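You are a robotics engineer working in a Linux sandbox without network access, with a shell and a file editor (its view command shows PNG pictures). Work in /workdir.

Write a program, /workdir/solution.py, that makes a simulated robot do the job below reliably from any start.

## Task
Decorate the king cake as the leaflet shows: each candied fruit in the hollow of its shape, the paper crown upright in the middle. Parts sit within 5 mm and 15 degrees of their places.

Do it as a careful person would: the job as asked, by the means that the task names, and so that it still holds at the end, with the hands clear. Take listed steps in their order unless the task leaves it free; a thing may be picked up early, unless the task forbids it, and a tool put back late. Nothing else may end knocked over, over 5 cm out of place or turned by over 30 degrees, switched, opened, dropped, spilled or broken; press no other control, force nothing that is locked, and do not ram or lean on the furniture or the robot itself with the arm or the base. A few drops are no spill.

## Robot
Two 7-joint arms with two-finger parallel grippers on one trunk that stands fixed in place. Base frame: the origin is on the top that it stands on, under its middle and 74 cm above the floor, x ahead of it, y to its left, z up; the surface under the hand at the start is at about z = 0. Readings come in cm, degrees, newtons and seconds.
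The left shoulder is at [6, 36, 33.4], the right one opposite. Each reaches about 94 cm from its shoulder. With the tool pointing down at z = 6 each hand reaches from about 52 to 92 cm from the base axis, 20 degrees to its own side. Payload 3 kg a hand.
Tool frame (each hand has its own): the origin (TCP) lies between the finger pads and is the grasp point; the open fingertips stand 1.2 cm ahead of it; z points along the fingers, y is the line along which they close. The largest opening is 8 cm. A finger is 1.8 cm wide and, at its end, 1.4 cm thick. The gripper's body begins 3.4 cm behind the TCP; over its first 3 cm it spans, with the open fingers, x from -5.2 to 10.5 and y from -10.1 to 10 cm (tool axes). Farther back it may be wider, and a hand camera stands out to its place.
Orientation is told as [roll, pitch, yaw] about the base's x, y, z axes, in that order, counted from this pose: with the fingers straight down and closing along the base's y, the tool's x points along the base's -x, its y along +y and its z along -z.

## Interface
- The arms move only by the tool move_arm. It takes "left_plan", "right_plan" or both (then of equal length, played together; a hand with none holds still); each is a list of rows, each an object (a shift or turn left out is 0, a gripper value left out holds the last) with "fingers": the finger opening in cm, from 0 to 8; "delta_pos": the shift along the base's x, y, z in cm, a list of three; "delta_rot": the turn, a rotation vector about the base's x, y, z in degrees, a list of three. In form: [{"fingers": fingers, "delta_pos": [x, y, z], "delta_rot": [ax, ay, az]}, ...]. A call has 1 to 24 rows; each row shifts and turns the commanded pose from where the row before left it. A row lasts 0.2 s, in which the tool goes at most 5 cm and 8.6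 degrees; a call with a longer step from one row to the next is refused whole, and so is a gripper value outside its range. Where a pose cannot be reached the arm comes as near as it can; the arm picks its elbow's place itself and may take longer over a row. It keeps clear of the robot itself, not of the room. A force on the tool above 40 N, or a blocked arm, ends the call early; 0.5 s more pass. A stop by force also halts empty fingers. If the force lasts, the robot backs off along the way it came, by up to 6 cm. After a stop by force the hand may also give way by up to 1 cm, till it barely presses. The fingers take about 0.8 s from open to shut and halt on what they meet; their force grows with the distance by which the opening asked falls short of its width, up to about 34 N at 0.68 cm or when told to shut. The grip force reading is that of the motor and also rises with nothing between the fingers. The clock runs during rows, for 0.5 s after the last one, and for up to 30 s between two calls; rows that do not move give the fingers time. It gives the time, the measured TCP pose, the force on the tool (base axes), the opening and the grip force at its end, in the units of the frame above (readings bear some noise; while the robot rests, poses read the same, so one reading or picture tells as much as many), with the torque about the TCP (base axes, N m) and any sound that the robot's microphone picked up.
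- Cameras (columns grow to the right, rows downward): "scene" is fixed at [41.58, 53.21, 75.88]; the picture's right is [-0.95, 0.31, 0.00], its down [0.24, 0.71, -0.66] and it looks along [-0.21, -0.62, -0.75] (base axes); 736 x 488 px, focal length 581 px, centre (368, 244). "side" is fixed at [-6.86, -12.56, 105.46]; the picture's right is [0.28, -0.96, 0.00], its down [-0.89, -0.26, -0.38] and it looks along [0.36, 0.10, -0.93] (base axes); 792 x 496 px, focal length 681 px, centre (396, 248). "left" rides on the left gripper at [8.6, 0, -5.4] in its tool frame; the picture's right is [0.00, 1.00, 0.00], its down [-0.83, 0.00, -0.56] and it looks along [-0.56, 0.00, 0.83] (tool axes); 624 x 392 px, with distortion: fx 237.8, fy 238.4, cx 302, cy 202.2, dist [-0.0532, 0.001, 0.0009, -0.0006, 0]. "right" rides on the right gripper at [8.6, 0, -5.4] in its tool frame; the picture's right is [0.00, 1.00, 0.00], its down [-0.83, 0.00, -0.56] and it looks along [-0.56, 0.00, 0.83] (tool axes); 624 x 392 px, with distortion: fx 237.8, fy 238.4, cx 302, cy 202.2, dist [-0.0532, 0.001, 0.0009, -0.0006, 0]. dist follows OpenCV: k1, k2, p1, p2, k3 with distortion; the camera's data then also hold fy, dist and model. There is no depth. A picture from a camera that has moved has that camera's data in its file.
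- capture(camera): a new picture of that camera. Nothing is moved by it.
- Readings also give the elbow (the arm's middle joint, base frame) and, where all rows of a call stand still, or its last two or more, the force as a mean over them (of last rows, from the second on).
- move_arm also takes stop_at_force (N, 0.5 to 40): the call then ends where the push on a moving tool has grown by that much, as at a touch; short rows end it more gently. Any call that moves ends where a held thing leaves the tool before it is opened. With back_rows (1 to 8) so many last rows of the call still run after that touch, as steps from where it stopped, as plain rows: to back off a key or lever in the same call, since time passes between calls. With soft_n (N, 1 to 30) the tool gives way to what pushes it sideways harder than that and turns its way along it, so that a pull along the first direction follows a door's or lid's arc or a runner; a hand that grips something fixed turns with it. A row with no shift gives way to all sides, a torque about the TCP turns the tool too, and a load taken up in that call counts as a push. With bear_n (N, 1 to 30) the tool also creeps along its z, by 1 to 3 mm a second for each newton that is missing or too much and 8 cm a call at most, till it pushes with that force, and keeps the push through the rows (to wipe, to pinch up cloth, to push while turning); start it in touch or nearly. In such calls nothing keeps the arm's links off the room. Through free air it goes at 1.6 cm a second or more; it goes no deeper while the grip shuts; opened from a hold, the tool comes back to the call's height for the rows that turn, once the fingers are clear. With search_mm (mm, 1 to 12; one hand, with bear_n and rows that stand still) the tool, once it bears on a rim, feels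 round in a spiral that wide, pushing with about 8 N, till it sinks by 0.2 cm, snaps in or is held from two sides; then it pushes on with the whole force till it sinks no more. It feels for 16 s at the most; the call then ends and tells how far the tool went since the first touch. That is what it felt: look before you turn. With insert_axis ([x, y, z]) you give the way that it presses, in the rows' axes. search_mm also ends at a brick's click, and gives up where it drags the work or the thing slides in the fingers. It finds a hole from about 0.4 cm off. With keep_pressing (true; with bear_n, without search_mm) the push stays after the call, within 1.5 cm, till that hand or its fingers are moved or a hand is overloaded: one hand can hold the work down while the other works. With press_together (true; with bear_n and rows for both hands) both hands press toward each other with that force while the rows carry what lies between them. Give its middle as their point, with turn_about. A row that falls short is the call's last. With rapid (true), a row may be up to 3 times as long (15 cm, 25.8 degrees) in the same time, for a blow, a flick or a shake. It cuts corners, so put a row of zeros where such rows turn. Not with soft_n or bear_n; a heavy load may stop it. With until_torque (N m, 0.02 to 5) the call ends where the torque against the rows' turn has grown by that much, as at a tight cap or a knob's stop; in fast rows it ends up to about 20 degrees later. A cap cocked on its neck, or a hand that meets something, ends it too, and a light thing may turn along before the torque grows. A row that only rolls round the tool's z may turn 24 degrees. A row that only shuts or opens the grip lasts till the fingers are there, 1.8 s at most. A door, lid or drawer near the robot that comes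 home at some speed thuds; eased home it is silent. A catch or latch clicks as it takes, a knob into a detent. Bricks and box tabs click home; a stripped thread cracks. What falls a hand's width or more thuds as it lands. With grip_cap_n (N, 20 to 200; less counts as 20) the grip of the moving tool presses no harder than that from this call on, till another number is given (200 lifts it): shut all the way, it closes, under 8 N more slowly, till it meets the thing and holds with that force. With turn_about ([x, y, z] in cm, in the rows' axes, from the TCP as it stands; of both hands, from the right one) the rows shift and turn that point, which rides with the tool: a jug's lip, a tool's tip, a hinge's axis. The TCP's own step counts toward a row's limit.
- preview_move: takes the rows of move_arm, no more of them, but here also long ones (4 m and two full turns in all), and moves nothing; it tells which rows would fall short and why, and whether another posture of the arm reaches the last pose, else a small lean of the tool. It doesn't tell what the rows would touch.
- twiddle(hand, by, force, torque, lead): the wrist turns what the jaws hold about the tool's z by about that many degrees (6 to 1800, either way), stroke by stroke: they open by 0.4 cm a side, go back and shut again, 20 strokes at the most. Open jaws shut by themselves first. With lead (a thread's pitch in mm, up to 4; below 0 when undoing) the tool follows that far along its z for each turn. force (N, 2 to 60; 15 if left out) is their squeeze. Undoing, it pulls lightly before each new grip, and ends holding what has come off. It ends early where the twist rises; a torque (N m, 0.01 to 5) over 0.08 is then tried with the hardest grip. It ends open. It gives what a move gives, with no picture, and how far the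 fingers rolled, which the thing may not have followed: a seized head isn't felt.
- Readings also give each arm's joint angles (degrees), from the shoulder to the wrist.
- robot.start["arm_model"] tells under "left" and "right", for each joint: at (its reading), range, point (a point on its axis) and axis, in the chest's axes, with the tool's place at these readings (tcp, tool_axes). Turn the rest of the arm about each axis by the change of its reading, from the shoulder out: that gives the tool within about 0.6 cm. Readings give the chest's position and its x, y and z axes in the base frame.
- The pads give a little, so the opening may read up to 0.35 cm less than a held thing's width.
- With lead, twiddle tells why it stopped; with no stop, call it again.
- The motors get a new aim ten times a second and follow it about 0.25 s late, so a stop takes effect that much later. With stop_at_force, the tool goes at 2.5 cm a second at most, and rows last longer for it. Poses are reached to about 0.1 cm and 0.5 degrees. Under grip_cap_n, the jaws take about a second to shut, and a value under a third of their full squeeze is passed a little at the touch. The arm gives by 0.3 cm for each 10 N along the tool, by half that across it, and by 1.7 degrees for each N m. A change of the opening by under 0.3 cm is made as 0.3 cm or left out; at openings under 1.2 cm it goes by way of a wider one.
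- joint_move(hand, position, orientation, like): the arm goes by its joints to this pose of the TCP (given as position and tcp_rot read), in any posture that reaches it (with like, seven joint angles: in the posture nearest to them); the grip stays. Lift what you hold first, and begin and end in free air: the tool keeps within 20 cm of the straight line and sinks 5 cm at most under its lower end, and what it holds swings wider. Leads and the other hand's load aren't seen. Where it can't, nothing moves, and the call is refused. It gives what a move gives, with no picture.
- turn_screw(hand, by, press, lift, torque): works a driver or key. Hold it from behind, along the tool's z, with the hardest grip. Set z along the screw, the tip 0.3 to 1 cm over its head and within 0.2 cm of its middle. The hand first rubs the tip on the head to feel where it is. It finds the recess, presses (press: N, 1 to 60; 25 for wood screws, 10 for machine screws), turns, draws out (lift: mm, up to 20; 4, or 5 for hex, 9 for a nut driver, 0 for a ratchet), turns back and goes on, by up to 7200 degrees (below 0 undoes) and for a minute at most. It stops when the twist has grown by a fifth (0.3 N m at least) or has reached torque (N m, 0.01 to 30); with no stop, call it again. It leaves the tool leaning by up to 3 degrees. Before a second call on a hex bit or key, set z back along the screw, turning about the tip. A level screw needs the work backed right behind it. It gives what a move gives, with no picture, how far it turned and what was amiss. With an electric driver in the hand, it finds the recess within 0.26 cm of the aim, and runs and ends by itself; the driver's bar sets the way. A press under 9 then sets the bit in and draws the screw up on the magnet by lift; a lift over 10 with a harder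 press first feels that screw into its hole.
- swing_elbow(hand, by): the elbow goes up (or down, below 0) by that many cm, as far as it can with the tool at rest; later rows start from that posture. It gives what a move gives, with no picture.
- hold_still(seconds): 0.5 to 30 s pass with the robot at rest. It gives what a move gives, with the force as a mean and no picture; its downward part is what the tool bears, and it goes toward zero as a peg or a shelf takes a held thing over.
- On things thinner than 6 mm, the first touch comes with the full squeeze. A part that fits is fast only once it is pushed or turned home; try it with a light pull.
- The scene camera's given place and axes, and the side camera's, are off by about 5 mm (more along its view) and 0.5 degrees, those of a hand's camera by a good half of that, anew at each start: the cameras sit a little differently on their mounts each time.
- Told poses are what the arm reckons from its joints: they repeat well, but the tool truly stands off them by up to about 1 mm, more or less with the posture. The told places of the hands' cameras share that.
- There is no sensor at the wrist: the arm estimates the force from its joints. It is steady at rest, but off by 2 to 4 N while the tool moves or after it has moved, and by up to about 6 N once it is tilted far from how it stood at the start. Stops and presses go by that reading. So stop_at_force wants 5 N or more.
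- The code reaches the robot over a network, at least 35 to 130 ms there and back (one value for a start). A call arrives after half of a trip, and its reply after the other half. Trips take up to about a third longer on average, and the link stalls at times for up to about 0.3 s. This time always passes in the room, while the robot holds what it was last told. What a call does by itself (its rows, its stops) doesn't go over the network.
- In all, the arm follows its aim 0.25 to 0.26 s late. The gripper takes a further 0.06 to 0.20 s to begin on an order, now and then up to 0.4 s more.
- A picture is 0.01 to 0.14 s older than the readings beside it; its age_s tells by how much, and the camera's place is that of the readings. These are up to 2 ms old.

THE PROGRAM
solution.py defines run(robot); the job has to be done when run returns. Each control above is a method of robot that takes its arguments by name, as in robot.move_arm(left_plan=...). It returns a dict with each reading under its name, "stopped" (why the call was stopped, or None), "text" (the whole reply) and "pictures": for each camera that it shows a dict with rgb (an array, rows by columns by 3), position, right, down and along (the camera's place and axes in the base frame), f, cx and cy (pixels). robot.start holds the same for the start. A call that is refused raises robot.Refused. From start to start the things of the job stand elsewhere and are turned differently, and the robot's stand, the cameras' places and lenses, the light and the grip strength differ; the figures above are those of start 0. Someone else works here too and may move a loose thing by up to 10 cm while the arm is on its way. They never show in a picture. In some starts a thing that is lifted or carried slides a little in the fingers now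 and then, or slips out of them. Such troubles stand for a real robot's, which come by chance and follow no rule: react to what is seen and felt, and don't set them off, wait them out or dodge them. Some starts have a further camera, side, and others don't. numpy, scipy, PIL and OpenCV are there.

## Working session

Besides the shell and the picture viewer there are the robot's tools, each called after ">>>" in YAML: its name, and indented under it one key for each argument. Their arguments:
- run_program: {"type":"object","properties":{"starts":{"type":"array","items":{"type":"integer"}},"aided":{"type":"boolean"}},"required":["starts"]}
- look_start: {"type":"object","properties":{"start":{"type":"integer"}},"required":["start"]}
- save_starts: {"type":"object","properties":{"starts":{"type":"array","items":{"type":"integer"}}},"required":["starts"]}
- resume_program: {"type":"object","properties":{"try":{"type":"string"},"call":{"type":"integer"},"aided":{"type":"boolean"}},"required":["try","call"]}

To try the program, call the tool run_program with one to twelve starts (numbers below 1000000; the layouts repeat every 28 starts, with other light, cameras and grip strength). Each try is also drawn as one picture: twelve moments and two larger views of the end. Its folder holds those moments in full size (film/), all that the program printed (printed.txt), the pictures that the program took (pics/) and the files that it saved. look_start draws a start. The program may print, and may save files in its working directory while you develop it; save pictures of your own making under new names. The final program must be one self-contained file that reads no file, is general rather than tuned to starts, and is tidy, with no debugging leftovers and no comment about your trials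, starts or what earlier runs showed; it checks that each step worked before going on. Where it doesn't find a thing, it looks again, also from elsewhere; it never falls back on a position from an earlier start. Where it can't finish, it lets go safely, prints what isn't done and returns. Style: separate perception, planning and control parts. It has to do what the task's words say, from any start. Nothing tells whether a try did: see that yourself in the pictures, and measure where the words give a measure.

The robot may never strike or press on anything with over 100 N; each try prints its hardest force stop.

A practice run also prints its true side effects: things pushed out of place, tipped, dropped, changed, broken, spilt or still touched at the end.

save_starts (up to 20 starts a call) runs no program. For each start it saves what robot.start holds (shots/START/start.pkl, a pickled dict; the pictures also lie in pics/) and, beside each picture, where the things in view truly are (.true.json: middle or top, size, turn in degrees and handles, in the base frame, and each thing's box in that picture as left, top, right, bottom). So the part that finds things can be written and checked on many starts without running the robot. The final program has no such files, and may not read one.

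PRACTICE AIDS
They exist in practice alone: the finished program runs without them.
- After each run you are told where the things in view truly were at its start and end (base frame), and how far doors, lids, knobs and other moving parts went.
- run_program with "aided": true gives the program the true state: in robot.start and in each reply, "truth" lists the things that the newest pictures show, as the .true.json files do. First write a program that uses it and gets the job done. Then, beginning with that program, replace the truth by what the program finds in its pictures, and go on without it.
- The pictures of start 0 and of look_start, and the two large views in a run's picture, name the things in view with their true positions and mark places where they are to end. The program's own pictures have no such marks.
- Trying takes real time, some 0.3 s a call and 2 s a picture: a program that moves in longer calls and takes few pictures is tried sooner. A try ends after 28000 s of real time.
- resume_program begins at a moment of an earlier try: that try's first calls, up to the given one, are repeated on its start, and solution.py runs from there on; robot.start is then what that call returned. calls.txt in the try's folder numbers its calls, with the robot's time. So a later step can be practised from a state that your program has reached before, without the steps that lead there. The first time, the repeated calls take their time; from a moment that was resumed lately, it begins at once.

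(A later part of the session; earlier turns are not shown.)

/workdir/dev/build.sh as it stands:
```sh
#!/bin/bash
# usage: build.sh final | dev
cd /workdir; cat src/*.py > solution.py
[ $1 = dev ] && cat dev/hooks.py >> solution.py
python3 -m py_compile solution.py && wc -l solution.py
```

```bash
cd /workdir && sed -n 1,345p src/c_planning.py
```

```text
# ======================================================================================
# Planning
# ======================================================================================

HOVER = 10.6            # TCP height from which things are approached and at which they are carried
LEAN_DEGREES = (0, 10, -10, 20, -20, 30, -30, 42, -42)
HIGH_LEVEL = 36.0       # TCP height that clears everything on the table
CLUTTER_HEIGHT = 12.0
WIDE = 500.0
JOINT_WEIGHTS = np.array([1.5, 1.5, 1.2, 1.0, 0.6, 0.6, 0.4])
JOINT_MARGIN = np.radians(2.5)
ROUTE_GAPS = (0.7, 0.3)     # in ample gaps: what a route should keep, and what it must
AWKWARD = 19.0          # a transfer that costs more is a last resort
TURN_LEVER = 20.0       # cm of shift that weigh as much as one radian of turn


class Arm:
    """Kinematics and bulk of one arm. All methods take many postures at once."""

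    def __init__(self, start, hand):
        model = start["arm_model"][hand]
        axes, origin = np.array(start["chest axes"]).T, np.array(start["chest position"])
        self.zero = np.radians(model["at"])
        self.low, self.high = np.radians(model["range"]).T
        self.points = np.array(model["point"]) @ axes.T + origin
        self.axes = np.array(model["axis"]) @ axes.T
        self.axes /= np.linalg.norm(self.axes, axis=1, keepdims=True)
        self.tcp = axes @ np.array(model["tcp"]) + origin
        self.tool = axes @ np.array(model["tool_axes"]).T
        self.cross = np.array([np.cross(np.eye(3), axis) for axis in self.axes])
        self.shoulder = self.points[1]
        self.sense = np.sign(self.axes[0, 2])

    def frames(self, q):
        """Joint points, joint axes, TCP and tool orientation."""
        change = (np.atleast_2d(q) - self.zero)[:, :, None, None]
        turns = np.eye(3) + np.sin(change) * self.cross + (1 - np.cos(change)) * (self.cross @ self.cross)
        rot, shift = np.tile(np.eye(3), (len(change), 1, 1)), 0.0
        points, axes = [], []
        for joint, point in enumerate(self.points):
            points.append(rot @ point + shift)
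            axes.append(rot @ self.axes[joint])
            rot = rot @ turns[:, joint]
            shift = points[-1] - rot @ point
        return np.stack(points, 1), np.stack(axes, 1), rot @ self.tcp + shift, rot @ self.tool

    def solve(self, q, position, rot, rounds=25):
        """Postures near q that reach the poses by the least joint motion, and which of them do."""
        q = np.atleast_2d(q).copy()
        position = np.broadcast_to(position, (len(q), 3))
        rot = np.broadcast_to(rot, (len(q), 3, 3))
        low, high = self.low + JOINT_MARGIN, self.high - JOINT_MARGIN
        busy = np.arange(len(q))
        for _ in range(rounds):
            points, axes, tcp, tool = self.frames(q[busy])
            error = np.hstack([position[busy] - tcp, TURN_LEVER * turns_between(tool, rot[busy])])
            off = np.linalg.norm(error, axis=1) > 0.03
            busy, points, axes, tcp, error = busy[off], points[off], axes[off], tcp[off], error[off]
            if not len(busy):
                break
            effect = np.concatenate([np.cross(axes, tcp[:, None] - points), TURN_LEVER * axes], 2)
            step = self._least_step(effect, error)
            stuck = ((q[busy] <= low) & (step < 0)) | ((q[busy] >= high) & (step > 0))
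            step = self._least_step(effect * ~stuck[:, :, None], error)
            step *= np.minimum(1, 0.5 / np.abs(step).max(1, keepdims=True).clip(1e-9))
            q[busy] = np.clip(q[busy] + step, low, high)
        reached = np.ones(len(q), bool)
        reached[busy] = False
        return q, reached

    @staticmethod
    def _least_step(effect, error):
        normal = effect.transpose(0, 2, 1) @ effect + 0.5 * np.eye(6)
        return (effect @ np.linalg.solve(normal, error[:, :, None]))[:, :, 0]

    def seeds(self, position, rot):
        """Rough elbow-up postures for each pose, with the elbow swung by different amounts."""
        offset = position - 15 * rot[:, :, 2] - self.shoulder
        bearing = np.arctan2(offset[:, 1], offset[:, 0])
        stretch = np.hypot(offset[:, 0], offset[:, 1])
        seeds = []
        for swing in np.radians([0, 35, -35, 75, -75]):
            q = np.zeros((len(position), 7))
            q[:, 0], q[:, 2] = self.sense * bearing - swing, swing
            q[:, 1] = np.radians(np.interp(stretch, [25, 45, 80], [-35, -5, 60]))
            q[:, 3] = np.radians(np.interp(stretch, [25, 55, 80], [165, 130, 50]))
            q[:, 5] = np.pi - q[:, 1] - q[:, 3]
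            _, axes, _, tool = self.frames(q)
            roll = np.arctan2(np.sum(np.cross(tool[:, :, 1], rot[:, :, 1]) * axes[:, 6], 1),
                              np.sum(tool[:, :, 1] * rot[:, :, 1], 1))
            middle = (self.low[6] + self.high[6]) / 2
            q[:, 6] = middle + wrap(roll - middle)
            seeds.append(np.clip(q, self.low + JOINT_MARGIN, self.high - JOINT_MARGIN))
        return np.stack(seeds, 1)

    def strain(self, q):
        """A cost that grows near the joints' ends, with a twisted upper arm or forearm, and in a cramped fold."""
        room = np.degrees(np.minimum(q - self.low, self.high - q))
        twist = q[:, [2, 4]] ** 2
        cramp = np.degrees(q[:, 3]) - 164 - 60 * (1 - np.abs(np.sin(q[:, 2])))    # the wrist meets the shoulder
        return (3 * (np.clip(1 - room / 14, 0, None) ** 2).sum(1) + (0.45 * twist + 0.35 * twist ** 2).sum(1)
                + 25 * np.clip(cramp / 3, 0, 1) * (q[:, 5] > 0.3))

    def balls(self, q):
        """Centres and radii of balls that cover the moving links, and the tool's pose."""
        points, axes, tcp, tool = self.frames(q)
        shoulder, upper, elbow, wrist = points[:, 1], points[:, 2], points[:, 3], points[:, 5]
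        along = axes[:, 4] * np.sign(np.sum(axes[:, 4] * (wrist - elbow), 1, keepdims=True))
        fore, side, back = wrist - 38.4 * along, axes[:, 5], -tool[:, :, 2]
        balls = [(shoulder + 7 * axes[:, 1], 6.2), (shoulder - 7 * axes[:, 1], 6.2),
                 (0.55 * shoulder + 0.45 * upper, 6.5), (0.25 * shoulder + 0.75 * upper, 6.5),
                 (elbow + 5.5 * axes[:, 3], 6.2), (elbow - 5.5 * axes[:, 3], 6.2), (elbow, 6.5),
                 (fore + 7 * along, 6.5), (fore + 14 * along, 6.2), (fore + 20 * along + 3 * side, 5.5),
                 (fore + 26 * along + 8 * side, 4.0), (fore + 32 * along + 8.5 * side, 4.5),
                 (wrist + 7.5 * side, 5.6), (wrist, 5.4),
                 (tcp + 25 * back, 5.0), (tcp + 19.5 * back, 5.0), (tcp + 14 * back, 4.7),
                 (tcp + 13 * back - 6 * tool[:, :, 0], 2.8)]
        return np.stack([b[0] for b in balls], 1), np.array([b[1] for b in balls]), tcp, tool


SHOULDER_BALLS = 4    # the first balls of an arm: shoulder and upper arm
UPPER_BALLS = 7       # those and the elbow
WRIST_BALLS = 7       # the last balls
HAND_CORNERS = np.array([(0, -10.1, -3.4), (0, 10.1, -3.4), (0, -10.1, -9.5), (0, 10.1, -9.5), (12, 0, -5.8)])


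def hand_points(opening, load=None):
    """Points on the fingers, the gripper's body, its camera and its load, in the tool frame."""
    inner = opening / 2
    fingers = [(x, sign * (inner + y), z)
               for z, thick in ((FINGERTIP, 1.4), (0.0, 1.7), (-1.6, 2.1))
               for y in (0, thick) for x in (-FINGER_HALF_WIDTH, 0, FINGER_HALF_WIDTH) for sign in (-1, 1)]
    underside = [(x, y, -3.4) for x in (-3.1, -1.5, 0, 1.9) for y in np.linspace(-10.1, 10.1, 13)]
    flanks = [(x, y, z) for x, z in ((-3.2, -5.5), (3.0, -5.5), (-3.4, -9.5), (3.2, -9.5))
              for y in np.linspace(-10.1, 10.1, 5)]
    camera = [(x, y, z) for x, z in ((6.8, -6.2), (8.6, -4.8), (10.5, -3.6), (12.0, -5.8), (8.5, -8.5))
              for y in (-2.3, 0, 2.3)]
    clamp = [(x, y, z) for x, z in ((-4.2, -4.9), (-5.2, -6.4)) for y in (-3.5, -1.75, 0, 1.75, 3.5)]
    return np.array(fingers + underside + flanks + camera + clamp + (list(load.points()[::4]) if load else []))


@dataclass
class Solid:
    """A box with rounded edges; with ring > 0, that box swept round its z axis."""
    centre: np.ndarray
    half: np.ndarray
    rounding: float = 0.0
    rot: np.ndarray = field(default_factory=lambda: np.eye(3))
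    ring: float = 0.0
    roomy: float = 1.0      # a gap this wide counts as ample

    def distance(self, points):
        local = (points - self.centre) @ self.rot
        if self.ring:
            local[..., 0] = np.hypot(local[..., 0], local[..., 1]) - self.ring
            local[..., 1] = 0
        over = np.abs(local) - self.half
        outside = np.maximum(over, 0)
        deepest = np.maximum(np.maximum(over[..., 0], over[..., 1]), over[..., 2])
        return np.sqrt(np.einsum("...i,...i", outside, outside)) + np.minimum(deepest, 0) - self.rounding


def gaps(solids, points, radii=0.0):
    """For each set of balls, its least gap to the solids, in units of an ample gap (3 at most)."""
    middle = points.mean(1)
    spread = (np.linalg.norm(points - middle[:, None], axis=2) + radii).max(1)
    least = np.full(len(points), 3.0)
    for solid in solids:
        near = solid.distance(middle) - spread < 3 * solid.roomy
        if near.any():
            gap = (solid.distance(points[near]) - radii).min(1) / solid.roomy
            least[near] = np.minimum(least[near], gap)
    return least


def post(start, end, radius, roomy):
    start, end = np.array(start, float), np.array(end, float)
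    rot = Rotation.align_vectors([end - start], [UP])[0].as_matrix()
    return Solid((start + end) / 2, UP * np.linalg.norm(end - start) / 2, radius, rot, roomy=roomy)


def block(flat, centre, half, rounding, roomy):
    return Solid(flat.to_base(centre), np.array(half, float), rounding, turn_z(flat.yaw), roomy=roomy)


def part_solid(part):
    kind = part.kind
    if kind.is_round:
        return Solid(part.middle, np.array([kind.width / 4, 0, kind.height / 2]) - [0.4, 0, 0.4], 0.55,
                     part.rot, ring=kind.width / 4, roomy=0.6)
    half = np.array([kind.length, kind.width, kind.height]) / 2
    return Solid(part.middle, half - 0.3, 0.45, part.rot, roomy=0.6)


def corner(x, y, top):
    """All that lies ahead of x and to the left of y, up to a height."""
    return Solid(np.array([x + WIDE, y + WIDE, 0]), np.array([WIDE, WIDE, top]), roomy=2)


def room_solids(scene):
    """The walls, the leaflet, the robot's middle post and where other things may stand, each with a safety gap."""
    solids = [Solid(np.array([-28 - WIDE, 0, 0]), np.full(3, WIDE), roomy=3),
              Solid(np.array([0, 0, 10.5]), np.array([8.0, 2.7, 2.7]), 0.8, roomy=2),
              Solid(np.array([0, 0, 4.0]), np.array([2.5, 0, 4.0]), 0.8, ring=2.5, roomy=2),
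              post((0, 0, 12), (-22, 0, 90), 4.0, 2)]
    if np.isfinite(scene.far_edge):
        solids.append(Solid(np.array([scene.far_edge + WIDE, 0, 0]), np.full(3, WIDE), 1.0, roomy=3))
        solids.append(Solid(np.array([0, scene.right_edge - WIDE, 0]), np.full(3, WIDE), 1.0, roomy=3))
    if np.isfinite(scene.left_edge):
        solids.append(corner(CLUTTER_FRONT, scene.left_edge, CLUTTER_HEIGHT))
    is_mapped = scene.leaflets and np.isfinite(scene.left_edge)
    solids.append(corner(scene.cake.xy[0] + PLATE_RADIUS if scene.cake else CLUTTER_FRONT,
                         scene.left_edge if is_mapped else -WIDE, LEAFLET_HEIGHT + 1))
    slope, lean = LEAFLET_HEIGHT / np.cos(LEAFLET_LEAN), turn_y(LEAFLET_LEAN)
    for leaflet in scene.leaflets:
        solids.append(Solid(leaflet.to_base(lean @ [1.5, 0, slope / 2]),
                            np.array([1.5, LEAFLET_WIDTH / 2, slope / 2]), 1.2, turn_z(leaflet.yaw) @ lean, roomy=2))
        solids.append(block(leaflet, (LEAFLET_DEPTH - 5, 0, 9), (5, LEAFLET_WIDTH / 2, 9), 1.2, 2))
    return solids


def floor_solids(scene):
    """The table, the dishes' floors and the plate."""
    solids = [Solid(-WIDE * UP, np.full(3, WIDE), 0.1, roomy=0.15)]
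    solids += [block(dish, (0, 0, 0), (DISH_SIZE[0] / 2, DISH_SIZE[1] / 2, DISH_FLOOR), 0.1, 0.15)
               for dish in scene.dishes]
    if scene.cake:
        solids.append(Solid(np.append(scene.cake.xy, 0), np.array([PLATE_RADIUS / 2, 0, PLATE_TOP]), 0.1,
                            ring=PLATE_RADIUS / 2, roomy=0.15))
    return solids


def rim_solids(scene):
    """The dishes' rims and the cake."""
    solids, long, short = [], DISH_SIZE[0] / 2, DISH_SIZE[1] / 2
    for dish, side in itertools.product(scene.dishes, (-1, 1)):
        solids.append(block(dish, (side * (long - 0.5), 0, 0), (0.4, short, DISH_RIM - 0.1), 0.25, 0.4))
        solids.append(block(dish, (0, side * (short - 0.5), 0), (long, 0.4, DISH_RIM - 0.1), 0.25, 0.4))
    if scene.cake:
        section = np.array([CAKE_HALF_WIDTH + 0.05 - CAKE_ROUNDING, 0, CAKE_TOP + 0.1 - CAKE_ROUNDING])
        solids.append(Solid(np.append(scene.cake.xy, 0), section, CAKE_ROUNDING, ring=HOLLOW_RING, roomy=0.3))
    return solids


def base_solids(arm):
    x, y, top = arm.shoulder
    return [post((x, y, 0), (x, y, 7), 8.6, 1.5), post((x, y, 10), (x, y, top), 7.0, 1.5),
            Solid(np.array([x - 7, y, 3]), np.array([8.5, 9.0, 4.0]), 1.0, roomy=1.5)]


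@dataclass(frozen=True)
class Hold:
    """How a hand holds a part: across it or by its ends, the tool leaning about the closing line."""
    hand: str
    lean_degrees: float
    by_ends: bool = False

    def span(self, kind):
        return kind.length - 0.1 if self.by_ends else kind.width

    def cost(self):
        return (abs(self.lean_degrees) / 14) ** 1.5 + 5.0 * self.by_ends

    def tool_in_part(self, kind, dodge):
        """The TCP and the tool's orientation in the part's frame."""
        lean, bank, skew = np.radians([self.lean_degrees, dodge.bank_degrees, dodge.skew_degrees])
        rot = turn_y(lean) @ TOOL_DOWN
        pad = rot @ [-1.1 * np.sin(lean), 0, FINGERTIP]
        low_corner = rot @ [-FINGER_HALF_WIDTH * np.sign(lean), 0, FINGERTIP]
        level = kind.grip_level - 0.25 * abs(np.sin(lean)) + 1.3 * abs(np.sin(bank))
        about = turn_z(np.pi / 2 * self.by_ends + skew)
        tcp = turn_x(bank) @ [-pad[0], 0, -low_corner[2]] + level * UP
        return about @ tcp, about @ turn_x(bank) @ rot

    def load(self, part, pose):
        """The part in the tool frame once the fingers have centred it and squared it up."""
        position, rot = pose
        upright = rot.T @ part.rot if part.kind is CROWN else self.tool_in_part(part.kind, Dodge())[1].T
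        middle = rot.T @ (part.middle - position) * [1, 0, 1]
        return Part(part.kind, middle - upright[:, 2] * part.kind.height / 2, upright)


@dataclass(frozen=True)
class Dodge:
    """A small departure from the plain way to take a part, for where room is short."""
    cost: float = 0.0
    slack: float = 1.3      # how much wider than the part the fingers come down
    bank_degrees: float = 0.0
    skew_degrees: float = 0.0


PLAIN = (Dodge(),)
DODGES = (Dodge(1.5, 0.7), Dodge(2.0, 1.3, 7), Dodge(2.0, 1.3, -7),
          Dodge(2.5, 1.4, 0, 18), Dodge(2.5, 1.4, 0, -18),
          *(Dodge(4.5, 1.4, bank, skew) for bank in (7, -7) for skew in (18, -18)))


@dataclass
class Reach:
    """A pose of the tool in the frame of a part or a seat, and the posture that hovers over it."""
    hold: Hold
    tcp: np.ndarray
    tool: np.ndarray
    opening: float
    posture: np.ndarray
    cost: float

    def pose(self, target):
        return target.foot + target.rot @ self.tcp, target.rot @ self.tool

    def release_pose(self, load, seat):
        """The pose that puts a held part over the seat's middle, and no deeper than the seat."""
        position, rot = self.pose(seat)
        miss = seat.middle - (position + rot @ load.middle)
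        return position + [miss[0], miss[1], max(miss[2], 0)], rot


@dataclass
class Transfer:
    part: Part
    seat: Part
    pick: Reach
    place: Reach
    onward: float = 0.0     # the cost of the transfer that this one prepares

    @property
    def cost(self):
        return self.pick.hold.cost() + self.pick.cost + self.place.cost

    @property
    def hardest(self):
        return max(self.cost, self.onward)


def hover_over(position, kind):
    """The point over the given TCP position from which it is approached."""
    level = HOVER + (2.2 if kind is CROWN else 0.0)
    return position + np.maximum(level - position[..., 2:], 3.5) * UP


def release_opening(kind, span):
    return span + (0.3 if kind is CROWN else 0.6)
```

```bash
cd /workdir && sed -n 346,690p src/c_planning.py
```

```text
def gap_cost(gap):
    return np.where(gap > 0, 3 * np.clip(1 - gap / 1.5, 0, None) ** 2, np.inf)


class Planner:
    """Finds holds, postures and routes that keep clear of everything in the scene."""

    def __init__(self, start, scene):
        self.scene = scene
        self.arms = {hand: Arm(start, hand) for hand in HANDS}
        self.mounts = {hand: camera_mount(start, hand) for hand in HANDS}
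        self.rest = {}
        self.working_hands = list(HANDS)
        self.shunned = {hand: np.zeros((0, 7)) for hand in HANDS}

    # ---- clearance -------------------------------------------------------------------

    def obstacles(self, without=None):
        parts = [part_solid(part) for part in self.scene.parts if part is not without]
        bases = [solid for arm in self.arms.values() for solid in base_solids(arm)]
        return room_solids(self.scene) + rim_solids(self.scene) + parts + bases

    def surroundings(self, without=None):
        return self.obstacles(without) + floor_solids(self.scene)

    def arm_solids(self, hand, posture):
        """An arm at rest, with the distance that the robot keeps from it."""
        centres, radii, tcp, tool = self.arms[hand].balls(posture)
        radii = radii + np.where(np.arange(len(radii)) < 2, 9.0, 5.2)
        solids = [Solid(centre, np.zeros(3), radius, roomy=3) for centre, radius in zip(centres[0], radii)]
        return solids + [Solid(tcp[0] + tool[0] @ [4, 0, -4.5], np.array([7.5, 10, 5.5]), 5.2, tool[0], roomy=3)]

    @staticmethod
    def hand_gaps(solids, position, rot, points):
        return gaps(solids, position[:, None] + points @ rot.transpose(0, 2, 1))

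    def arm_gaps(self, hand, q, other, points=None, without=None):
        """Least gap of the links, and of the given tool points, with the other arm at rest."""
        centres, radii, tcp, tool = self.arms[hand].balls(q)
        rival = self.arm_solids(other_hand(hand), other) if other is not None else []
        solids = self.surroundings(without) + rival
        least = np.minimum(gaps(room_solids(self.scene) + rival, centres[:, :UPPER_BALLS], radii[:UPPER_BALLS]),
                           gaps(solids, centres[:, UPPER_BALLS:], radii[UPPER_BALLS:]))
        least = np.minimum(least, self.fold_gaps(centres, radii, tcp, tool))
        if points is None:
            return np.minimum(least, self.hand_gaps(rival, tcp, tool, HAND_CORNERS))
        return np.minimum(least, self.hand_gaps(solids, tcp, tool, points))

    @staticmethod
    def fold_gaps(centres, radii, tcp, tool):
        """Least gap of the wrist and the hand to the shoulder and upper arm of their own arm."""
        outer = np.hstack([centres[:, -WRIST_BALLS:], tcp[:, None] + HAND_CORNERS @ tool.transpose(0, 2, 1)])
        outer_radii = np.append(radii[-WRIST_BALLS:], np.zeros(len(HAND_CORNERS)))
        apart = np.linalg.norm(outer[:, :, None] - centres[:, None, :SHOULDER_BALLS], axis=3)
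        return ((apart - outer_radii[:, None] - radii[:SHOULDER_BALLS]).min((1, 2)) - 2.5) / 4

    # ---- postures --------------------------------------------------------------------

    def postures(self, hand, position, rot, other, rise=None, without=None):
        """The best posture and its cost for each pose; with rise, that at so much over the pose."""
        arm = self.arms[hand]
        seeds = arm.seeds(position, rot)
        owner = np.repeat(np.arange(len(position)), seeds.shape[1])
        q, fine = arm.solve(seeds.reshape(-1, 7), position[owner], rot[owner])
        q, owner = q[fine], owner[fine]
        cost = np.zeros(len(q))
        for share in (0.0,) if rise is None else (0.0, 0.5, 1.0):
            if share and len(q):
                q, fine = arm.solve(q, position[owner] + share * rise[owner, None] * UP, rot[owner], 8)
                q, owner, cost = q[fine], owner[fine], cost[fine]
            if len(q):
                cost = np.maximum(cost, arm.strain(q) + gap_cost(self.arm_gaps(hand, q, other, without=without)))
        cost[self.is_shunned(hand, q)] = np.inf
        best, best_cost = np.zeros((len(position), 7)), np.full(len(position), np.inf)
        for index in np.argsort(-cost):
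            best[owner[index]], best_cost[owner[index]] = q[index], cost[index]
        return best, best_cost

    def shun(self, hand, posture):
        """Keeps later plans away from a posture that the robot would not take."""
        self.shunned[hand] = np.vstack([self.shunned[hand], posture])
        if self.is_shunned(hand, self.rest[hand][None])[0]:
            self.choose_rest()

    def is_shunned(self, hand, q):
        return (np.abs(q[:, None] - self.shunned[hand]).max(2, initial=0) < 0.2).any(1)

    def choose_rest(self):
        """For each arm a raised posture on its own side, out of the other one's way."""
        for hand, side in zip(HANDS, (1, -1)):
            options = list(itertools.product(np.radians(np.arange(-10, 91, 10)), (36, 44), (0, 0.5, -0.5)))
            position = np.array([self.arms[hand].shoulder * [1, 1, 0] + heading(side * bearing) * stretch
                                 for bearing, stretch, _ in options]) + HIGH_LEVEL * UP
            rot = turn_z([side * bearing + roll * np.pi for bearing, _, roll in options]) @ TOOL_DOWN
            q, cost = self.postures(hand, position, rot, None)
            cost += gap_cost(self.hand_gaps(self.surroundings(), position, rot, hand_points(8.0)) - 0.5)
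            away = side * (position[:, 1] - (self.scene.cake.xy[1] if self.scene.cake else 0))
            self.rest[hand] = q[np.argmin(cost - 0.15 * np.minimum(away, 52))]

    def viewpoints(self, hand, point, distance, slants_degrees=(5, 20, 34)):
        """Costs, bearings and postures from which the hand's camera sees the point from above, cheapest first."""
        offset, axes = self.mounts[hand]
        aim = axes @ [0, -np.sin(0.1), np.cos(0.1)]
        own_slant = np.arctan2(-aim[0], aim[2])
        bearing, slant = np.radians(list(itertools.product(range(0, 360, 30), slants_degrees))).T
        rot = turn_z(bearing) @ turn_y(own_slant - slant) @ TOOL_DOWN
        position = point - rot @ (offset + distance * aim)
        q, cost = self.postures(hand, position, rot, self.rest[other_hand(hand)])
        cost += gap_cost(self.hand_gaps(self.surroundings(), position, rot, hand_points(8.0)) - 1) + 2 * slant
        return [(cost[i], bearing[i], q[i]) for i in np.argsort(cost) if np.isfinite(cost[i])]

    def lookouts(self, near):
        """Points to look at so that all of the table is seen: the given one, then the others by their distance."""
        right, left = max(self.scene.right_edge, -110), min(self.scene.left_edge, 60)
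        points = grid([14, 40], np.linspace(right + 12, left - 10, int((left - right) / 24) + 1)).reshape(-1, 3)
        return [near, *points[np.argsort(np.linalg.norm(points - near, axis=1))]]

    # ---- holds -----------------------------------------------------------------------

    def reaches(self, target, holds, placing, without, dodges=PLAIN):
        """All clear ways to take the target, or to set a part down on it, cheapest first."""
        kind, solids, found = target.kind, self.surroundings(without), []
        spins = np.arange(0, 360, 15 if kind.is_round else 180)
        may_stay_high = placing or self.scene.is_on_cake(target.foot)
        for hand, by_ends, dodge in itertools.product(HANDS, (False, True), dodges):
            group = [hold for hold in holds if hold.hand == hand and hold.by_ends == by_ends]
            if not group:
                continue
            poses = [hold.tool_in_part(kind, dodge) for hold in group]
            frames = target.rot @ turn_z(np.radians(spins))
            position = target.foot + np.vstack([frames @ tcp for tcp, _ in poses])
            rot = np.vstack([frames @ tool for _, tool in poses])
            span = group[0].span(kind)
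            opening = release_opening(kind, span) if placing else span + dodge.slack
            points, cost = hand_points(opening), np.full(len(position), dodge.cost)
            if may_stay_high:
                position, extra = self.lowest_clear(solids, position, rot, points, kind, placing)
                cost += extra
            rise = hover_over(position, kind) - position
            shares = (0.5, 1.0) if may_stay_high else (0.0, 0.5, 1.0)
            cost += gap_cost(np.min([self.hand_gaps(solids, position + share * rise, rot, points)
                                     for share in shares], 0))
            clear = np.flatnonzero(np.isfinite(cost))
            if len(clear):
                q, strain = self.postures(hand, position[clear], rot[clear], self.rest[other_hand(hand)],
                                          rise[clear, 2], without)
                found += [Reach(group[i // len(spins)], target.rot.T @ (position[i] - target.foot),
                                target.rot.T @ rot[i], opening, posture, cost[i] + extra)
                          for i, posture, extra in zip(clear, q, strain) if np.isfinite(extra)]
        return sorted(found, key=lambda reach: reach.cost)

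    def lowest_clear(self, solids, position, rot, points, kind, placing):
        """Raises each pose till the fingers clear the cake: a part is let go from there, or taken by its top."""
        position, cost = position + 0.05 * UP, np.full(len(position), np.inf)
        most = (1.7 if kind is CROWN else 1.0) if placing else kind.height - kind.grip_level - 0.4
        for fall in np.arange(0.05, most, 0.05):
            stuck = np.flatnonzero(np.isinf(cost))
            if not len(stuck):
                break
            clear = self.hand_gaps(solids, position[stuck], rot[stuck], points) > 0.2
            cost[stuck[clear]] = 3 * fall ** 2
            position[stuck[~clear], 2] += 0.05
        return position, cost

    def way_gap(self, reach, part, solids):
        """The open hand's least gap to the solids on its way down to the part."""
        position, rot = reach.pose(part)
        way = np.linspace(position, hover_over(position, part.kind), 4)
        return self.hand_gaps(solids, way, np.tile(rot, (4, 1, 1)), hand_points(reach.opening)).min()

    def is_clear(self, reach, part):
        """Whether the open hand still fits round the part where it is now."""
        return self.way_gap(reach, part, self.surroundings(part)) > -0.2

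    def transfers(self, parts, seats, postures):
        """Transfers of parts of one kind to its seats; the first is the one to begin with."""
        kind, is_final = parts[0].kind, any(seat in self.scene.seats for seat in seats)
        may_take_ends = kind is STRIP or kind is ORANGE and not is_final    # round ends let it turn
        dodges = [dodge for dodge in DODGES if not (kind is CROWN and is_final and dodge.bank_degrees)]
        holds = [Hold(hand, lean, by_ends) for hand in self.working_hands for lean in LEAN_DEGREES
                 for by_ends in {False, may_take_ends}]
        picks = [self.reaches(part, holds, False, part) for part in parts]
        for part, found in zip(parts, picks):
            if min((reach.hold.cost() + reach.cost for reach in found), default=np.inf) > 5:
                found += self.reaches(part, holds, False, part, dodges)
        tenants = [next((part for part in parts if part.misfit(seat)[0] < kind.length), None) for seat in seats]
        places = [self.reaches(seat, holds, True, tenant) for seat, tenant in zip(seats, tenants)]
        table = {}
        for (i, part), (j, seat) in itertools.product(enumerate(parts), enumerate(seats)):
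            options = sorted((Transfer(part, seat, pick, place) for pick in picks[i] for place in places[j]
                              if pick.hold == place.hold and tenants[j] in (None, part)), key=effort)
            by_hand = [[option for option in options if option.pick.hold.hand == hand][:3] for hand in HANDS]
            table[i, j] = sorted(sum(by_hand, []), key=effort)
        prices = np.array([[effort(table[i, j][0]) if table[i, j] else 1000 for j in range(len(seats))]
                           for i in range(len(parts))])

        def needs_other_hand(pair):
            hand = table[pair][0].pick.hold.hand
            return np.abs(postures[other_hand(hand)] - self.rest[other_hand(hand)]).max() > 0.2

        pairs = [pair for pair in zip(*linear_sum_assignment(prices)) if table[pair]]
        return [option for pair in sorted(pairs, key=needs_other_hand) for option in table[pair]]

    def free_spots(self, kind, away_from=None, count=6):
        """Places beside the cake with room all round, where a part can be laid by."""
        offsets = grid(np.arange(-20, 11, 5.0), np.arange(-45, 46, 5.0)).reshape(-1, 3)
        points = offsets[np.argsort(np.abs(offsets) @ [2, 1, 0])] + np.append(self.scene.cake.xy, DISH_RIM)
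        if away_from:
            points = points[np.linalg.norm(points - away_from.foot, axis=1) > 16]
        room = np.min([solid.distance(points) for solid in self.obstacles()], 0)
        return [Part(kind, np.append(point[:2], self.scene.level_under(point)), turn_z(np.pi / 2 * index))
                for index, point in enumerate(points[room > 4.5][:count])]

    def relays(self, parts, seats, postures):
        """Transfers to free spots from where another hold brings the part to a seat."""
        for spot in self.free_spots(parts[0].kind):
            for onward in self.transfers([spot], seats, postures)[:1]:
                yield from (replace(option, onward=onward.cost) for option in self.transfers(parts, [spot], postures))

    def clearings(self, parts, seats, postures):
        """Transfers to free spots of other loose parts that are in the way of a hold on one of the parts."""
        others = [part for part in self.scene.parts if part not in parts and not self.scene.is_seated(part)]
        unhindered = copy(self)
        unhindered.scene = replace(self.scene, parts=[part for part in self.scene.parts if part not in others])
        wishes = (wish for plan in (unhindered.transfers, unhindered.relays) for wish in plan(parts, seats, postures))
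        for wish, other in itertools.product(itertools.islice(wishes, 4), others):
            if self.way_gap(wish.pick, wish.part, [part_solid(other)]) < 0.1:
                spots = self.free_spots(other.kind, wish.part)
                yield from (replace(option, onward=wish.cost) for option in self.transfers([other], spots, postures))

    def options(self, parts, seats, postures):
        """Transfers that get the work on: straight to a seat, by way of a free spot, or making room."""
        awkward = []
        for plan in (self.transfers, self.relays, self.clearings):
            for option in plan(parts, seats, postures):
                if option.hardest < AWKWARD:
                    yield option
                else:
                    awkward.append(option)
        yield from sorted(awkward, key=lambda option: option.hardest)

    def places_for(self, target, hold):
        """Where and how a held part can be set down instead: the open seats if it was bound for one, free spots."""
        seats = [seat for seat in self.scene.empty_seats(target.kind) if target in self.scene.seats
                 and all(part.misfit(seat)[0] > seat.kind.length for part in self.scene.parts)]
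        for places in (seats, self.free_spots(target.kind)):
            options = [(place, reach) for place in places for reach in self.reaches(place, [hold], True, None)]
            yield from sorted(options, key=lambda option: option[1].cost)

    def nudges(self, crown, seat):
        """Reaches into the crown, at its seat, that are also clear where it stands now; cheapest first."""
        core, holds = replace(seat, kind=CROWN_CORE), [Hold(hand, 0) for hand in self.working_hands]
        return [reach for reach in self.reaches(core, holds, False, crown)
                if self.way_gap(reach, replace(core, foot=crown.foot), self.surroundings(crown)) > -0.5]

    # ---- routes ----------------------------------------------------------------------

    def has_routes(self, transfer, posture):
        """Whether the arm gets from the posture to the part, and with the part to its seat."""
        pick, hand = transfer.pick, transfer.pick.hold.hand
        rest, load = self.rest[other_hand(hand)], pick.hold.load(transfer.part, pick.pose(transfer.part))
        return (self.route(hand, posture, pick.posture, rest, hand_points(pick.opening))
                and self.route(hand, pick.posture, transfer.place.posture, rest, hand_points(pick.opening, load)))

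    def route(self, hand, start, goal, other, points):
        """Postures to pass, the goal last, so that straight joint moves keep clear; None if there are none."""
        nodes = np.vstack([start, goal, self.detours(hand, start, goal)])
        room = self.arm_gaps(hand, nodes, other, points)
        room[2:][self.is_shunned(hand, nodes[2:])] = -np.inf
        for wanted in ROUTE_GAPS:
            keep = np.flatnonzero((room > wanted + 0.2) | (np.arange(len(nodes)) < 2))
            least = np.minimum(room[keep] - 0.2 * np.abs(room[keep]) - 0.02, wanted)
            stops = self.shortest_way(hand, nodes[keep], least, other, points)
            if stops:
                return stops
        return None

    def shortest_way(self, hand, nodes, least, other, points):
        """Stops from the first node to the second; each leg keeps the lesser of the gaps asked at its ends."""
        lengths = np.linalg.norm((nodes[:, None] - nodes) * JOINT_WEIGHTS, axis=2) + 0.5
        free = set()
        for _ in range(200):
            _, before = dijkstra(lengths, indices=1, return_predecessors=True)
            if before[0] < 0:
                break
            legs = [(0, before[0])]
            while legs[-1][1] != 1:
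                legs.append((legs[-1][1], before[legs[-1][1]]))
            for a, b in (leg for leg in legs if leg not in free):
                way = np.linspace(nodes[a], nodes[b], int(np.abs(nodes[b] - nodes[a]).max() / 0.04) + 3)
                if self.arm_gaps(hand, way, other, points).min() < min(least[a], least[b]):
                    lengths[a, b] = lengths[b, a] = np.inf
                    break
                free.add((a, b))
            else:
                return [stop for a, b in legs for stop in self.straight_legs(hand, nodes[a], nodes[b])]
        return None

    def detours(self, hand, start, goal):
        """Postures over and beside the direct way."""
        arm, chance = self.arms[hand], np.random.default_rng(0)
        along = np.linspace(start, goal, 5)
        _, _, tcp, tool = arm.frames(along)
        outward = heading(np.arctan2(tcp[:, 1] - arm.shoulder[1], tcp[:, 0] - arm.shoulder[0]))
        shifts = [lift * UP + out * outward for lift in (3, 8, 16, 28) for out in (0, -8, 8)]
        q, fine = arm.solve(np.vstack([along] * len(shifts)), np.vstack([tcp + shift for shift in shifts]),
                            np.vstack([tool] * len(shifts)))
        bearings = arm.sense * np.arctan2(outward[:, 1], outward[:, 0])
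        upright = [(bearing, upper, 0, elbow, 0, np.pi - upper - elbow, roll)
                   for bearing, roll in zip(bearings, along[:, 6])
                   for upper, elbow in np.radians([(-15, 135), (0, 125), (0, 100), (20, 110), (20, 80), (40, 70)])]
        q = np.vstack([q[fine], upright])
        strays = q[chance.integers(len(q), size=30)] + chance.normal(0, 0.3, (30, 7))
        return np.clip(np.vstack([q, strays]), arm.low + 2 * JOINT_MARGIN, arm.high - 2 * JOINT_MARGIN)

    def straight_legs(self, hand, start, goal):
        """Splits a joint move till the TCP stays near a straight line and does not sag on any leg."""
        tcp = self.arms[hand].frames(np.linspace(start, goal, 12))[2]
        bulge = np.linalg.norm(tcp - np.linspace(tcp[0], tcp[-1], 12), axis=1).max()
        if bulge < 14 and tcp[:, 2].min() > tcp[[0, -1], 2].min() - 3:
            return [goal]
        middle = (start + goal) / 2
        return self.straight_legs(hand, start, middle) + self.straight_legs(hand, middle, goal)


def effort(transfer):
    """The cost of a transfer, with the joint motion that the carrying takes."""
    return transfer.cost + 0.5 * np.linalg.norm(transfer.pick.posture - transfer.place.posture)


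def camera_mount(start, hand):
    """The place and the axes of a hand's camera in its tool frame."""
    position, rot = tool_pose(start, hand)
    picture = start["pictures"][hand]
    axes = np.column_stack([picture["right"], picture["down"], picture["along"]])
    return rot.T @ (picture["position"] - position), rot.T @ axes
```

```bash
cd /workdir && cp solution.py dev/solution_038.py && dev/build.sh dev && cat dev/notes.py dev/tr.py dev/showlog.py dev/resume.py
```

```text
2101 solution.py
import pickle,sys,glob
for r in sorted(sum([glob.glob('/workdir/runs/'+a) for a in sys.argv[1:]],[])):
    D=pickle.load(open(r+'/log.pkl','rb')); print('==',r[14:],end='')
    for n,t in D['notes']:
        print(('\n#%d '%n if t[:4] not in ('grip','off ','held') else ' | ')+t,end='')
    print()
"""usage: tr.py RUN a b name : truth of the nearest thing of that name along the calls"""
import pickle,sys,numpy as np
r,a,b,name=sys.argv[1],int(sys.argv[2]),int(sys.argv[3]),sys.argv[4]
L=pickle.load(open(f'/workdir/runs/{r}/log.pkl','rb'))['log']; hand='left'
for e in L:
    if not a<=e['n']<=b: continue
    kw=e['kw']; hand=kw.get('hand') or kw.get('camera') or ('left' if 'left_plan' in kw else 'right')
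    if 'refused' in e: print(e['n'],'REFUSED',hand,np.round(kw.get('position',0),1),np.round(kw.get('like',0))); continue
    R=e['read']; p=np.array(R[hand+'_position'])
    T=sorted([t for t in e.get('truth') or [] if name in t['name']],key=lambda t:np.linalg.norm(p-t['centre']))[:1]
    rows=kw.get(hand+'_plan',[{}])
    print(e['n'],e['name'][:5],hand[0],'/'.join(e['stack'][-4:-1])[-30:],R['time_s'],*(() if e['name']=='capture' else (R[hand+'_position'],R[hand+'_tcp_rot'],'ask',rows[0].get('fingers'),'o',R[hand+'_opening'],R[hand+'_grip_force'],(R.get('stopped') or '')[:50])),[(t['centre'],t['yaw'],t.get('tilt')) for t in T])
import pickle,sys,numpy as np
L=pickle.load(open(f'runs/{sys.argv[1]}/log.pkl','rb'))['log']; a,b=int(sys.argv[2]),int(sys.argv[3])
for e in L:
    if not a<=e['n']<=b: continue
    kw=e['kw']; h=kw.get('hand') or kw.get('camera') or ('left' if 'left_plan' in kw else 'right')
    st='/'.join(x for x in e['stack'] if x not in('run','call','f','do_step','picture'))[-42:]
    if 'refused' in e: print(e['n'],e['name'],st,'REFUSED',np.round(kw.get('position',0),1),np.round(kw.get('orientation',0)),np.round(kw.get('like',0)),e['refused'][:60]); continue
    r=e['read']
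    if e['name']=='capture': print(e['n'],'cap',h,st); continue
    print(e['n'],e['name'][:5],h[0],st,r['time_s'],r[h+'_position'],r[h+'_tcp_rot'],'F',r[h+'_ft_force'],'o',r[h+'_opening'],r[h+'_grip_force'],[round(x) for x in r[h+'_joint angles']],r['stopped'] or '', [l for l in r['text'].split('\n') if 'sound' in l or 'heard' in l] or '')
"""usage: resume.py RUN N [extra python]  -> dev solution that restores the scene known at call N"""
import sys,pickle,base64,subprocess,zlib; sys.path.insert(0,'/workdir/dev')
import data,numpy as np
r,n=sys.argv[1],int(sys.argv[2])
st,C=data.run(r); L=pickle.load(open(f'/workdir/runs/{r}/log.pkl','rb'))['log']
s=next(e for e in L if e['n']>n and 'scene' in e)['scene']
for p in st['pictures'].values(): p.pop('rgb')
st.pop('truth',None)
blob=base64.b64encode(zlib.compress(pickle.dumps((st,s)))).decode()
subprocess.run(['/workdir/dev/build.sh','dev'])
open('/workdir/solution.py','a').write(f'''
import base64, zlib
def run(robot):
    global LOG, JOB
    st, s = pickle.loads(zlib.decompress(base64.b64decode("{blob}")))
    LOG = Logged(robot); now = LOG.start; LOG.start = st
    JOB = j = Job(LOG); j.hands.reply = now; j.hands.aims = {{h: j.hands.pose(h) for h in HANDS}}
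    N = {{k.name: k for k in LEAFLET_STEPS}}; sc = j.scene
    sc.put_cake(Flat(*s['cake'])); sc.parts = [Part(N[n], f, R, d) for n, f, R, d in s['parts']]
    sc.dishes = [Flat(*d) for d in s['dishes']]; sc.leaflets = [Flat(*d) for d in s['leaflets']]
    sc.far_edge, sc.right_edge, sc.left_edge = s['edges']
    for k, v in s['corr'].items(): j.eyes.corrections[k][:] = v
    j.eyes.casts.update(s['casts']); j.planner.choose_rest(); j.survey = lambda: None
    try:
        exec({sys.argv[3] if len(sys.argv)>3 else ''!r}, globals(), dict(j=j, sc=sc))
        j.run()
    except Exception: traceback.print_exc(file=sys.stdout)
    finally:
        pickle.dump(dict(log=LOG.log, notes=LOG.notes, end=_snap(), start={{k: v for k, v in st.items() if k != 'pictures'}}), open('log.pkl', 'wb'))
''')
```

>>> run_program:
  starts: [199,213,214]
  aided: true

```text
start 199: the program ran to its end; ended at 466 s after 345 calls; force stops 0; side effects: none; picture: runs/039_start199/film.png
truly, at the start (base frame, cm): candied orange middle [19.8, 30.1, 1.2], turned 38.0 degrees; candied cherry middle [28.1, -26.6, 1.4], turned -11.0 degrees; candied pumpkin strip middle [27.5, 26.0, 1.1], turned 29.0 degrees; candied fig middle [39.2, -19.5, 1.8], turned -20.0 degrees; candied orange middle [33.8, -26.3, 1.2], turned 25.0 degrees; candied cherry middle [30.3, 34.1, 1.4], turned 40.0 degrees; candied pumpkin strip middle [27.5, -19.9, 1.1], turned 27.0 degrees; candied fig middle [21.6, 23.9, 1.8], turned 5.0 degrees; candied orange middle [32.7, 27.8, 1.2], turned 5.0 degrees; candied cherry middle [25.2, 31.9, 1.4], turned 19.0 degrees; candied pumpkin strip middle [39.7, -26.0, 1.1], turned -19.0 degrees; candied fig middle [33.5, -19.6, 1.8], turned 21.0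 degrees; paper crown middle [9.2, -14.8, 2.0], turned -113.0 degrees; leaflet middle [61.4, -7.6, 13.3], turned -88.0 degrees; fruit dish middle [33.5, -22.9, 0.6], turned -86.0 degrees; fruit dish middle [26.2, 29.0, 0.6], turned -70.0 degrees
truly, at the end (base frame, cm): candied orange middle [25.6, 1.9, 5.6], turned -179.0 degrees; candied cherry middle [40.9, -2.1, 5.8], turned 48.0 degrees; candied pumpkin strip middle [29.6, 9.1, 5.6], turned -60.0 degrees; candied fig middle [26.6, 6.1, 6.2], turned 10.0 degrees; candied orange middle [37.9, 9.1, 5.6], turned 66.0 degrees; candied cherry middle [33.7, 10.3, 5.8], turned 11.0 degrees; candied pumpkin strip middle [29.6, -5.2, 5.6], turned 60.0 degrees; candied fig middle [40.8, 6.1, 6.2], turned 20.0 degrees; candied orange middle [37.9, -5.1, 5.6], turned -61.0 degrees; candied cherry middle [26.6, -2.1, 5.8], turned -10.0 degrees; candied pumpkin strip middle [41.9, 2.0, 5.6], turned 0.0 degrees; candied fig middle [33.7, -6.4, 6.2], turned 21.0 degrees; paper crown middle [33.7, 1.9, 2.4], turned -120.0 degrees; cinnamon shaker middle [34.7, 55.5, 4.1], turned -90.0 degrees; leaflet middle [57.1, 79.0, 13.3], turned -90.0 degrees; silver sieve middle [34.2, 65.0, 1.2], turned -90.0 degrees
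#40 Trying again: the orange is not where it was.
#109 Trying again: the fingers met nothing.
#112 Trying again: there is no room for the fingers at the orange.
#345 The cake is decorated.
#345 pics 129 cpu 93 sim 465.9

start 213: the program ran to its end; ended at 447 s after 324 calls; force stops 0; side effects: none; picture: runs/039_start213/film.png
truly, at the start (base frame, cm): candied orange middle [16.8, 24.7, 1.2], turned 22.0 degrees; candied cherry middle [29.6, -30.6, 1.4], turned -14.0 degrees; candied pumpkin strip middle [23.1, 18.7, 1.1], turned 13.0 degrees; candied fig middle [41.1, -24.2, 1.8], turned -24.0 degrees; candied orange middle [35.3, -30.7, 1.2], turned 21.0 degrees; candied cherry middle [27.9, 25.7, 1.4], turned 24.0 degrees; candied pumpkin strip middle [29.4, -23.9, 1.1], turned 24.0 degrees; candied fig middle [16.8, 18.3, 1.8], turned -11.0 degrees; candied orange middle [28.6, 19.0, 1.2], turned -11.0 degrees; candied cherry middle [22.4, 25.0, 1.4], turned 3.0 degrees; candied pumpkin strip middle [41.2, -30.6, 1.1], turned -22.0 degrees; candied fig middle [35.4, -23.9, 1.8], turned 17.0 degrees; paper crown middle [49.6, -41.7, 2.0], turned -176.0 degrees; leaflet middle [62.0, 1.4, 13.3], turned -88.0 degrees; fruit dish middle [35.2, -27.3, 0.6], turned -89.0 degrees; king cake middle [33.7, -3.0, 2.8], turned -90.0 degrees
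truly, at the end (base frame, cm): candied orange middle [37.8, -10.1, 5.6], turned -62.0 degrees; candied cherry middle [26.6, -7.1, 5.8], turned 0.0 degrees; candied pumpkin strip middle [29.6, 4.1, 5.6], turned -60.0 degrees; candied fig middle [33.7, -11.2, 6.2], turned 6.0 degrees; candied orange middle [37.8, 4.0, 5.6], turned 64.0 degrees; candied cherry middle [40.8, -7.1, 5.8], turned -27.0 degrees; candied pumpkin strip middle [29.6, -10.1, 5.6], turned 60.0 degrees; candied fig middle [26.5, 1.2, 6.2], turned -30.0 degrees; candied orange middle [25.5, -3.1, 5.6], turned 1.0 degrees; candied cherry middle [33.7, 5.2, 5.8], turned -43.0 degrees; candied pumpkin strip middle [41.9, -3.0, 5.6], turned 0.0 degrees; candied fig middle [40.7, 1.2, 6.2], turned 47.0 degrees; paper crown middle [33.8, -3.2, 2.4], turned -118.0 degrees; cinnamon shaker middle [34.7, 50.5, 4.1], turned -90.0 degrees; leaflet middle [57.1, 74.0, 13.3], turned -90.0 degrees; silver sieve middle [34.2, 60.0, 1.2], turned -90.0 degrees
#298 Trying again: the paper crown has slipped out of the fingers.
#324 The cake is decorated.
#324 pics 120 cpu 62 sim 447.1

start 214: the program ran to its end; ended at 470 s after 328 calls; force stops 0; side effects: none; picture: runs/039_start214/film.png
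truly, at the start (base frame, cm): candied orange middle [21.6, 33.6, 1.2], turned 17.0 degrees; candied cherry middle [25.8, -21.1, 1.4], turned -25.0 degrees; candied pumpkin strip middle [27.4, 27.1, 1.1], turned 9.0 degrees; candied fig middle [38.3, -17.1, 1.8], turned -35.0 degrees; candied orange middle [31.4, -22.3, 1.2], turned 10.0 degrees; candied cherry middle [32.8, 33.7, 1.4], turned 19.0 degrees; candied pumpkin strip middle [26.9, -14.5, 1.1], turned 13.0 degrees; candied fig middle [21.1, 27.2, 1.8], turned -15.0 degrees; candied orange middle [32.9, 27.0, 1.2], turned -16.0 degrees; candied cherry middle [27.2, 33.5, 1.4], turned -2.0 degrees; candied pumpkin strip middle [37.1, -23.4, 1.1], turned -34.0 degrees; candied fig middle [32.8, -15.7, 1.8], turned 6.0 degrees; paper crown middle [24.2, -39.5, 2.0], turned -84.0 degrees; fruit dish middle [27.2, 30.3, 0.6], turned -90.0 degrees; leaflet middle [57.8, -0.4, 13.3], turned -89.0 degrees; king cake middle [28.7, 7.0, 2.8], turned -90.0 degrees
truly, at the end (base frame, cm): candied orange middle [20.5, 6.9, 5.6], turned -1.0 degrees; candied cherry middle [35.8, 2.8, 5.8], turned -9.0 degrees; candied pumpkin strip middle [24.6, 14.0, 5.6], turned -61.0 degrees; candied fig middle [35.8, 11.1, 6.2], turned -19.0 degrees; candied orange middle [32.8, 14.0, 5.6], turned 61.0 degrees; candied cherry middle [21.6, 2.9, 5.8], turned -43.0 degrees; candied pumpkin strip middle [24.7, -0.1, 5.6], turned 60.0 degrees; candied fig middle [21.7, 11.0, 6.2], turned -105.0 degrees; candied orange middle [32.8, -0.1, 5.6], turned -67.0 degrees; candied cherry middle [28.7, 15.2, 5.8], turned -47.0 degrees; candied pumpkin strip middle [37.0, 7.0, 5.6], turned 0.0 degrees; candied fig middle [28.8, -1.2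, 6.2], turned 22.0 degrees; paper crown middle [28.8, 6.9, 2.4], turned -164.0 degrees; cinnamon shaker middle [29.7, 60.5, 4.1], turned -90.0 degrees; leaflet middle [52.1, 84.0, 13.3], turned -90.0 degrees; silver sieve middle [29.2, 70.0, 1.2], turned -90.0 degrees
#328 The cake is decorated.
#328 pics 122 cpu 92 sim 469.6
```

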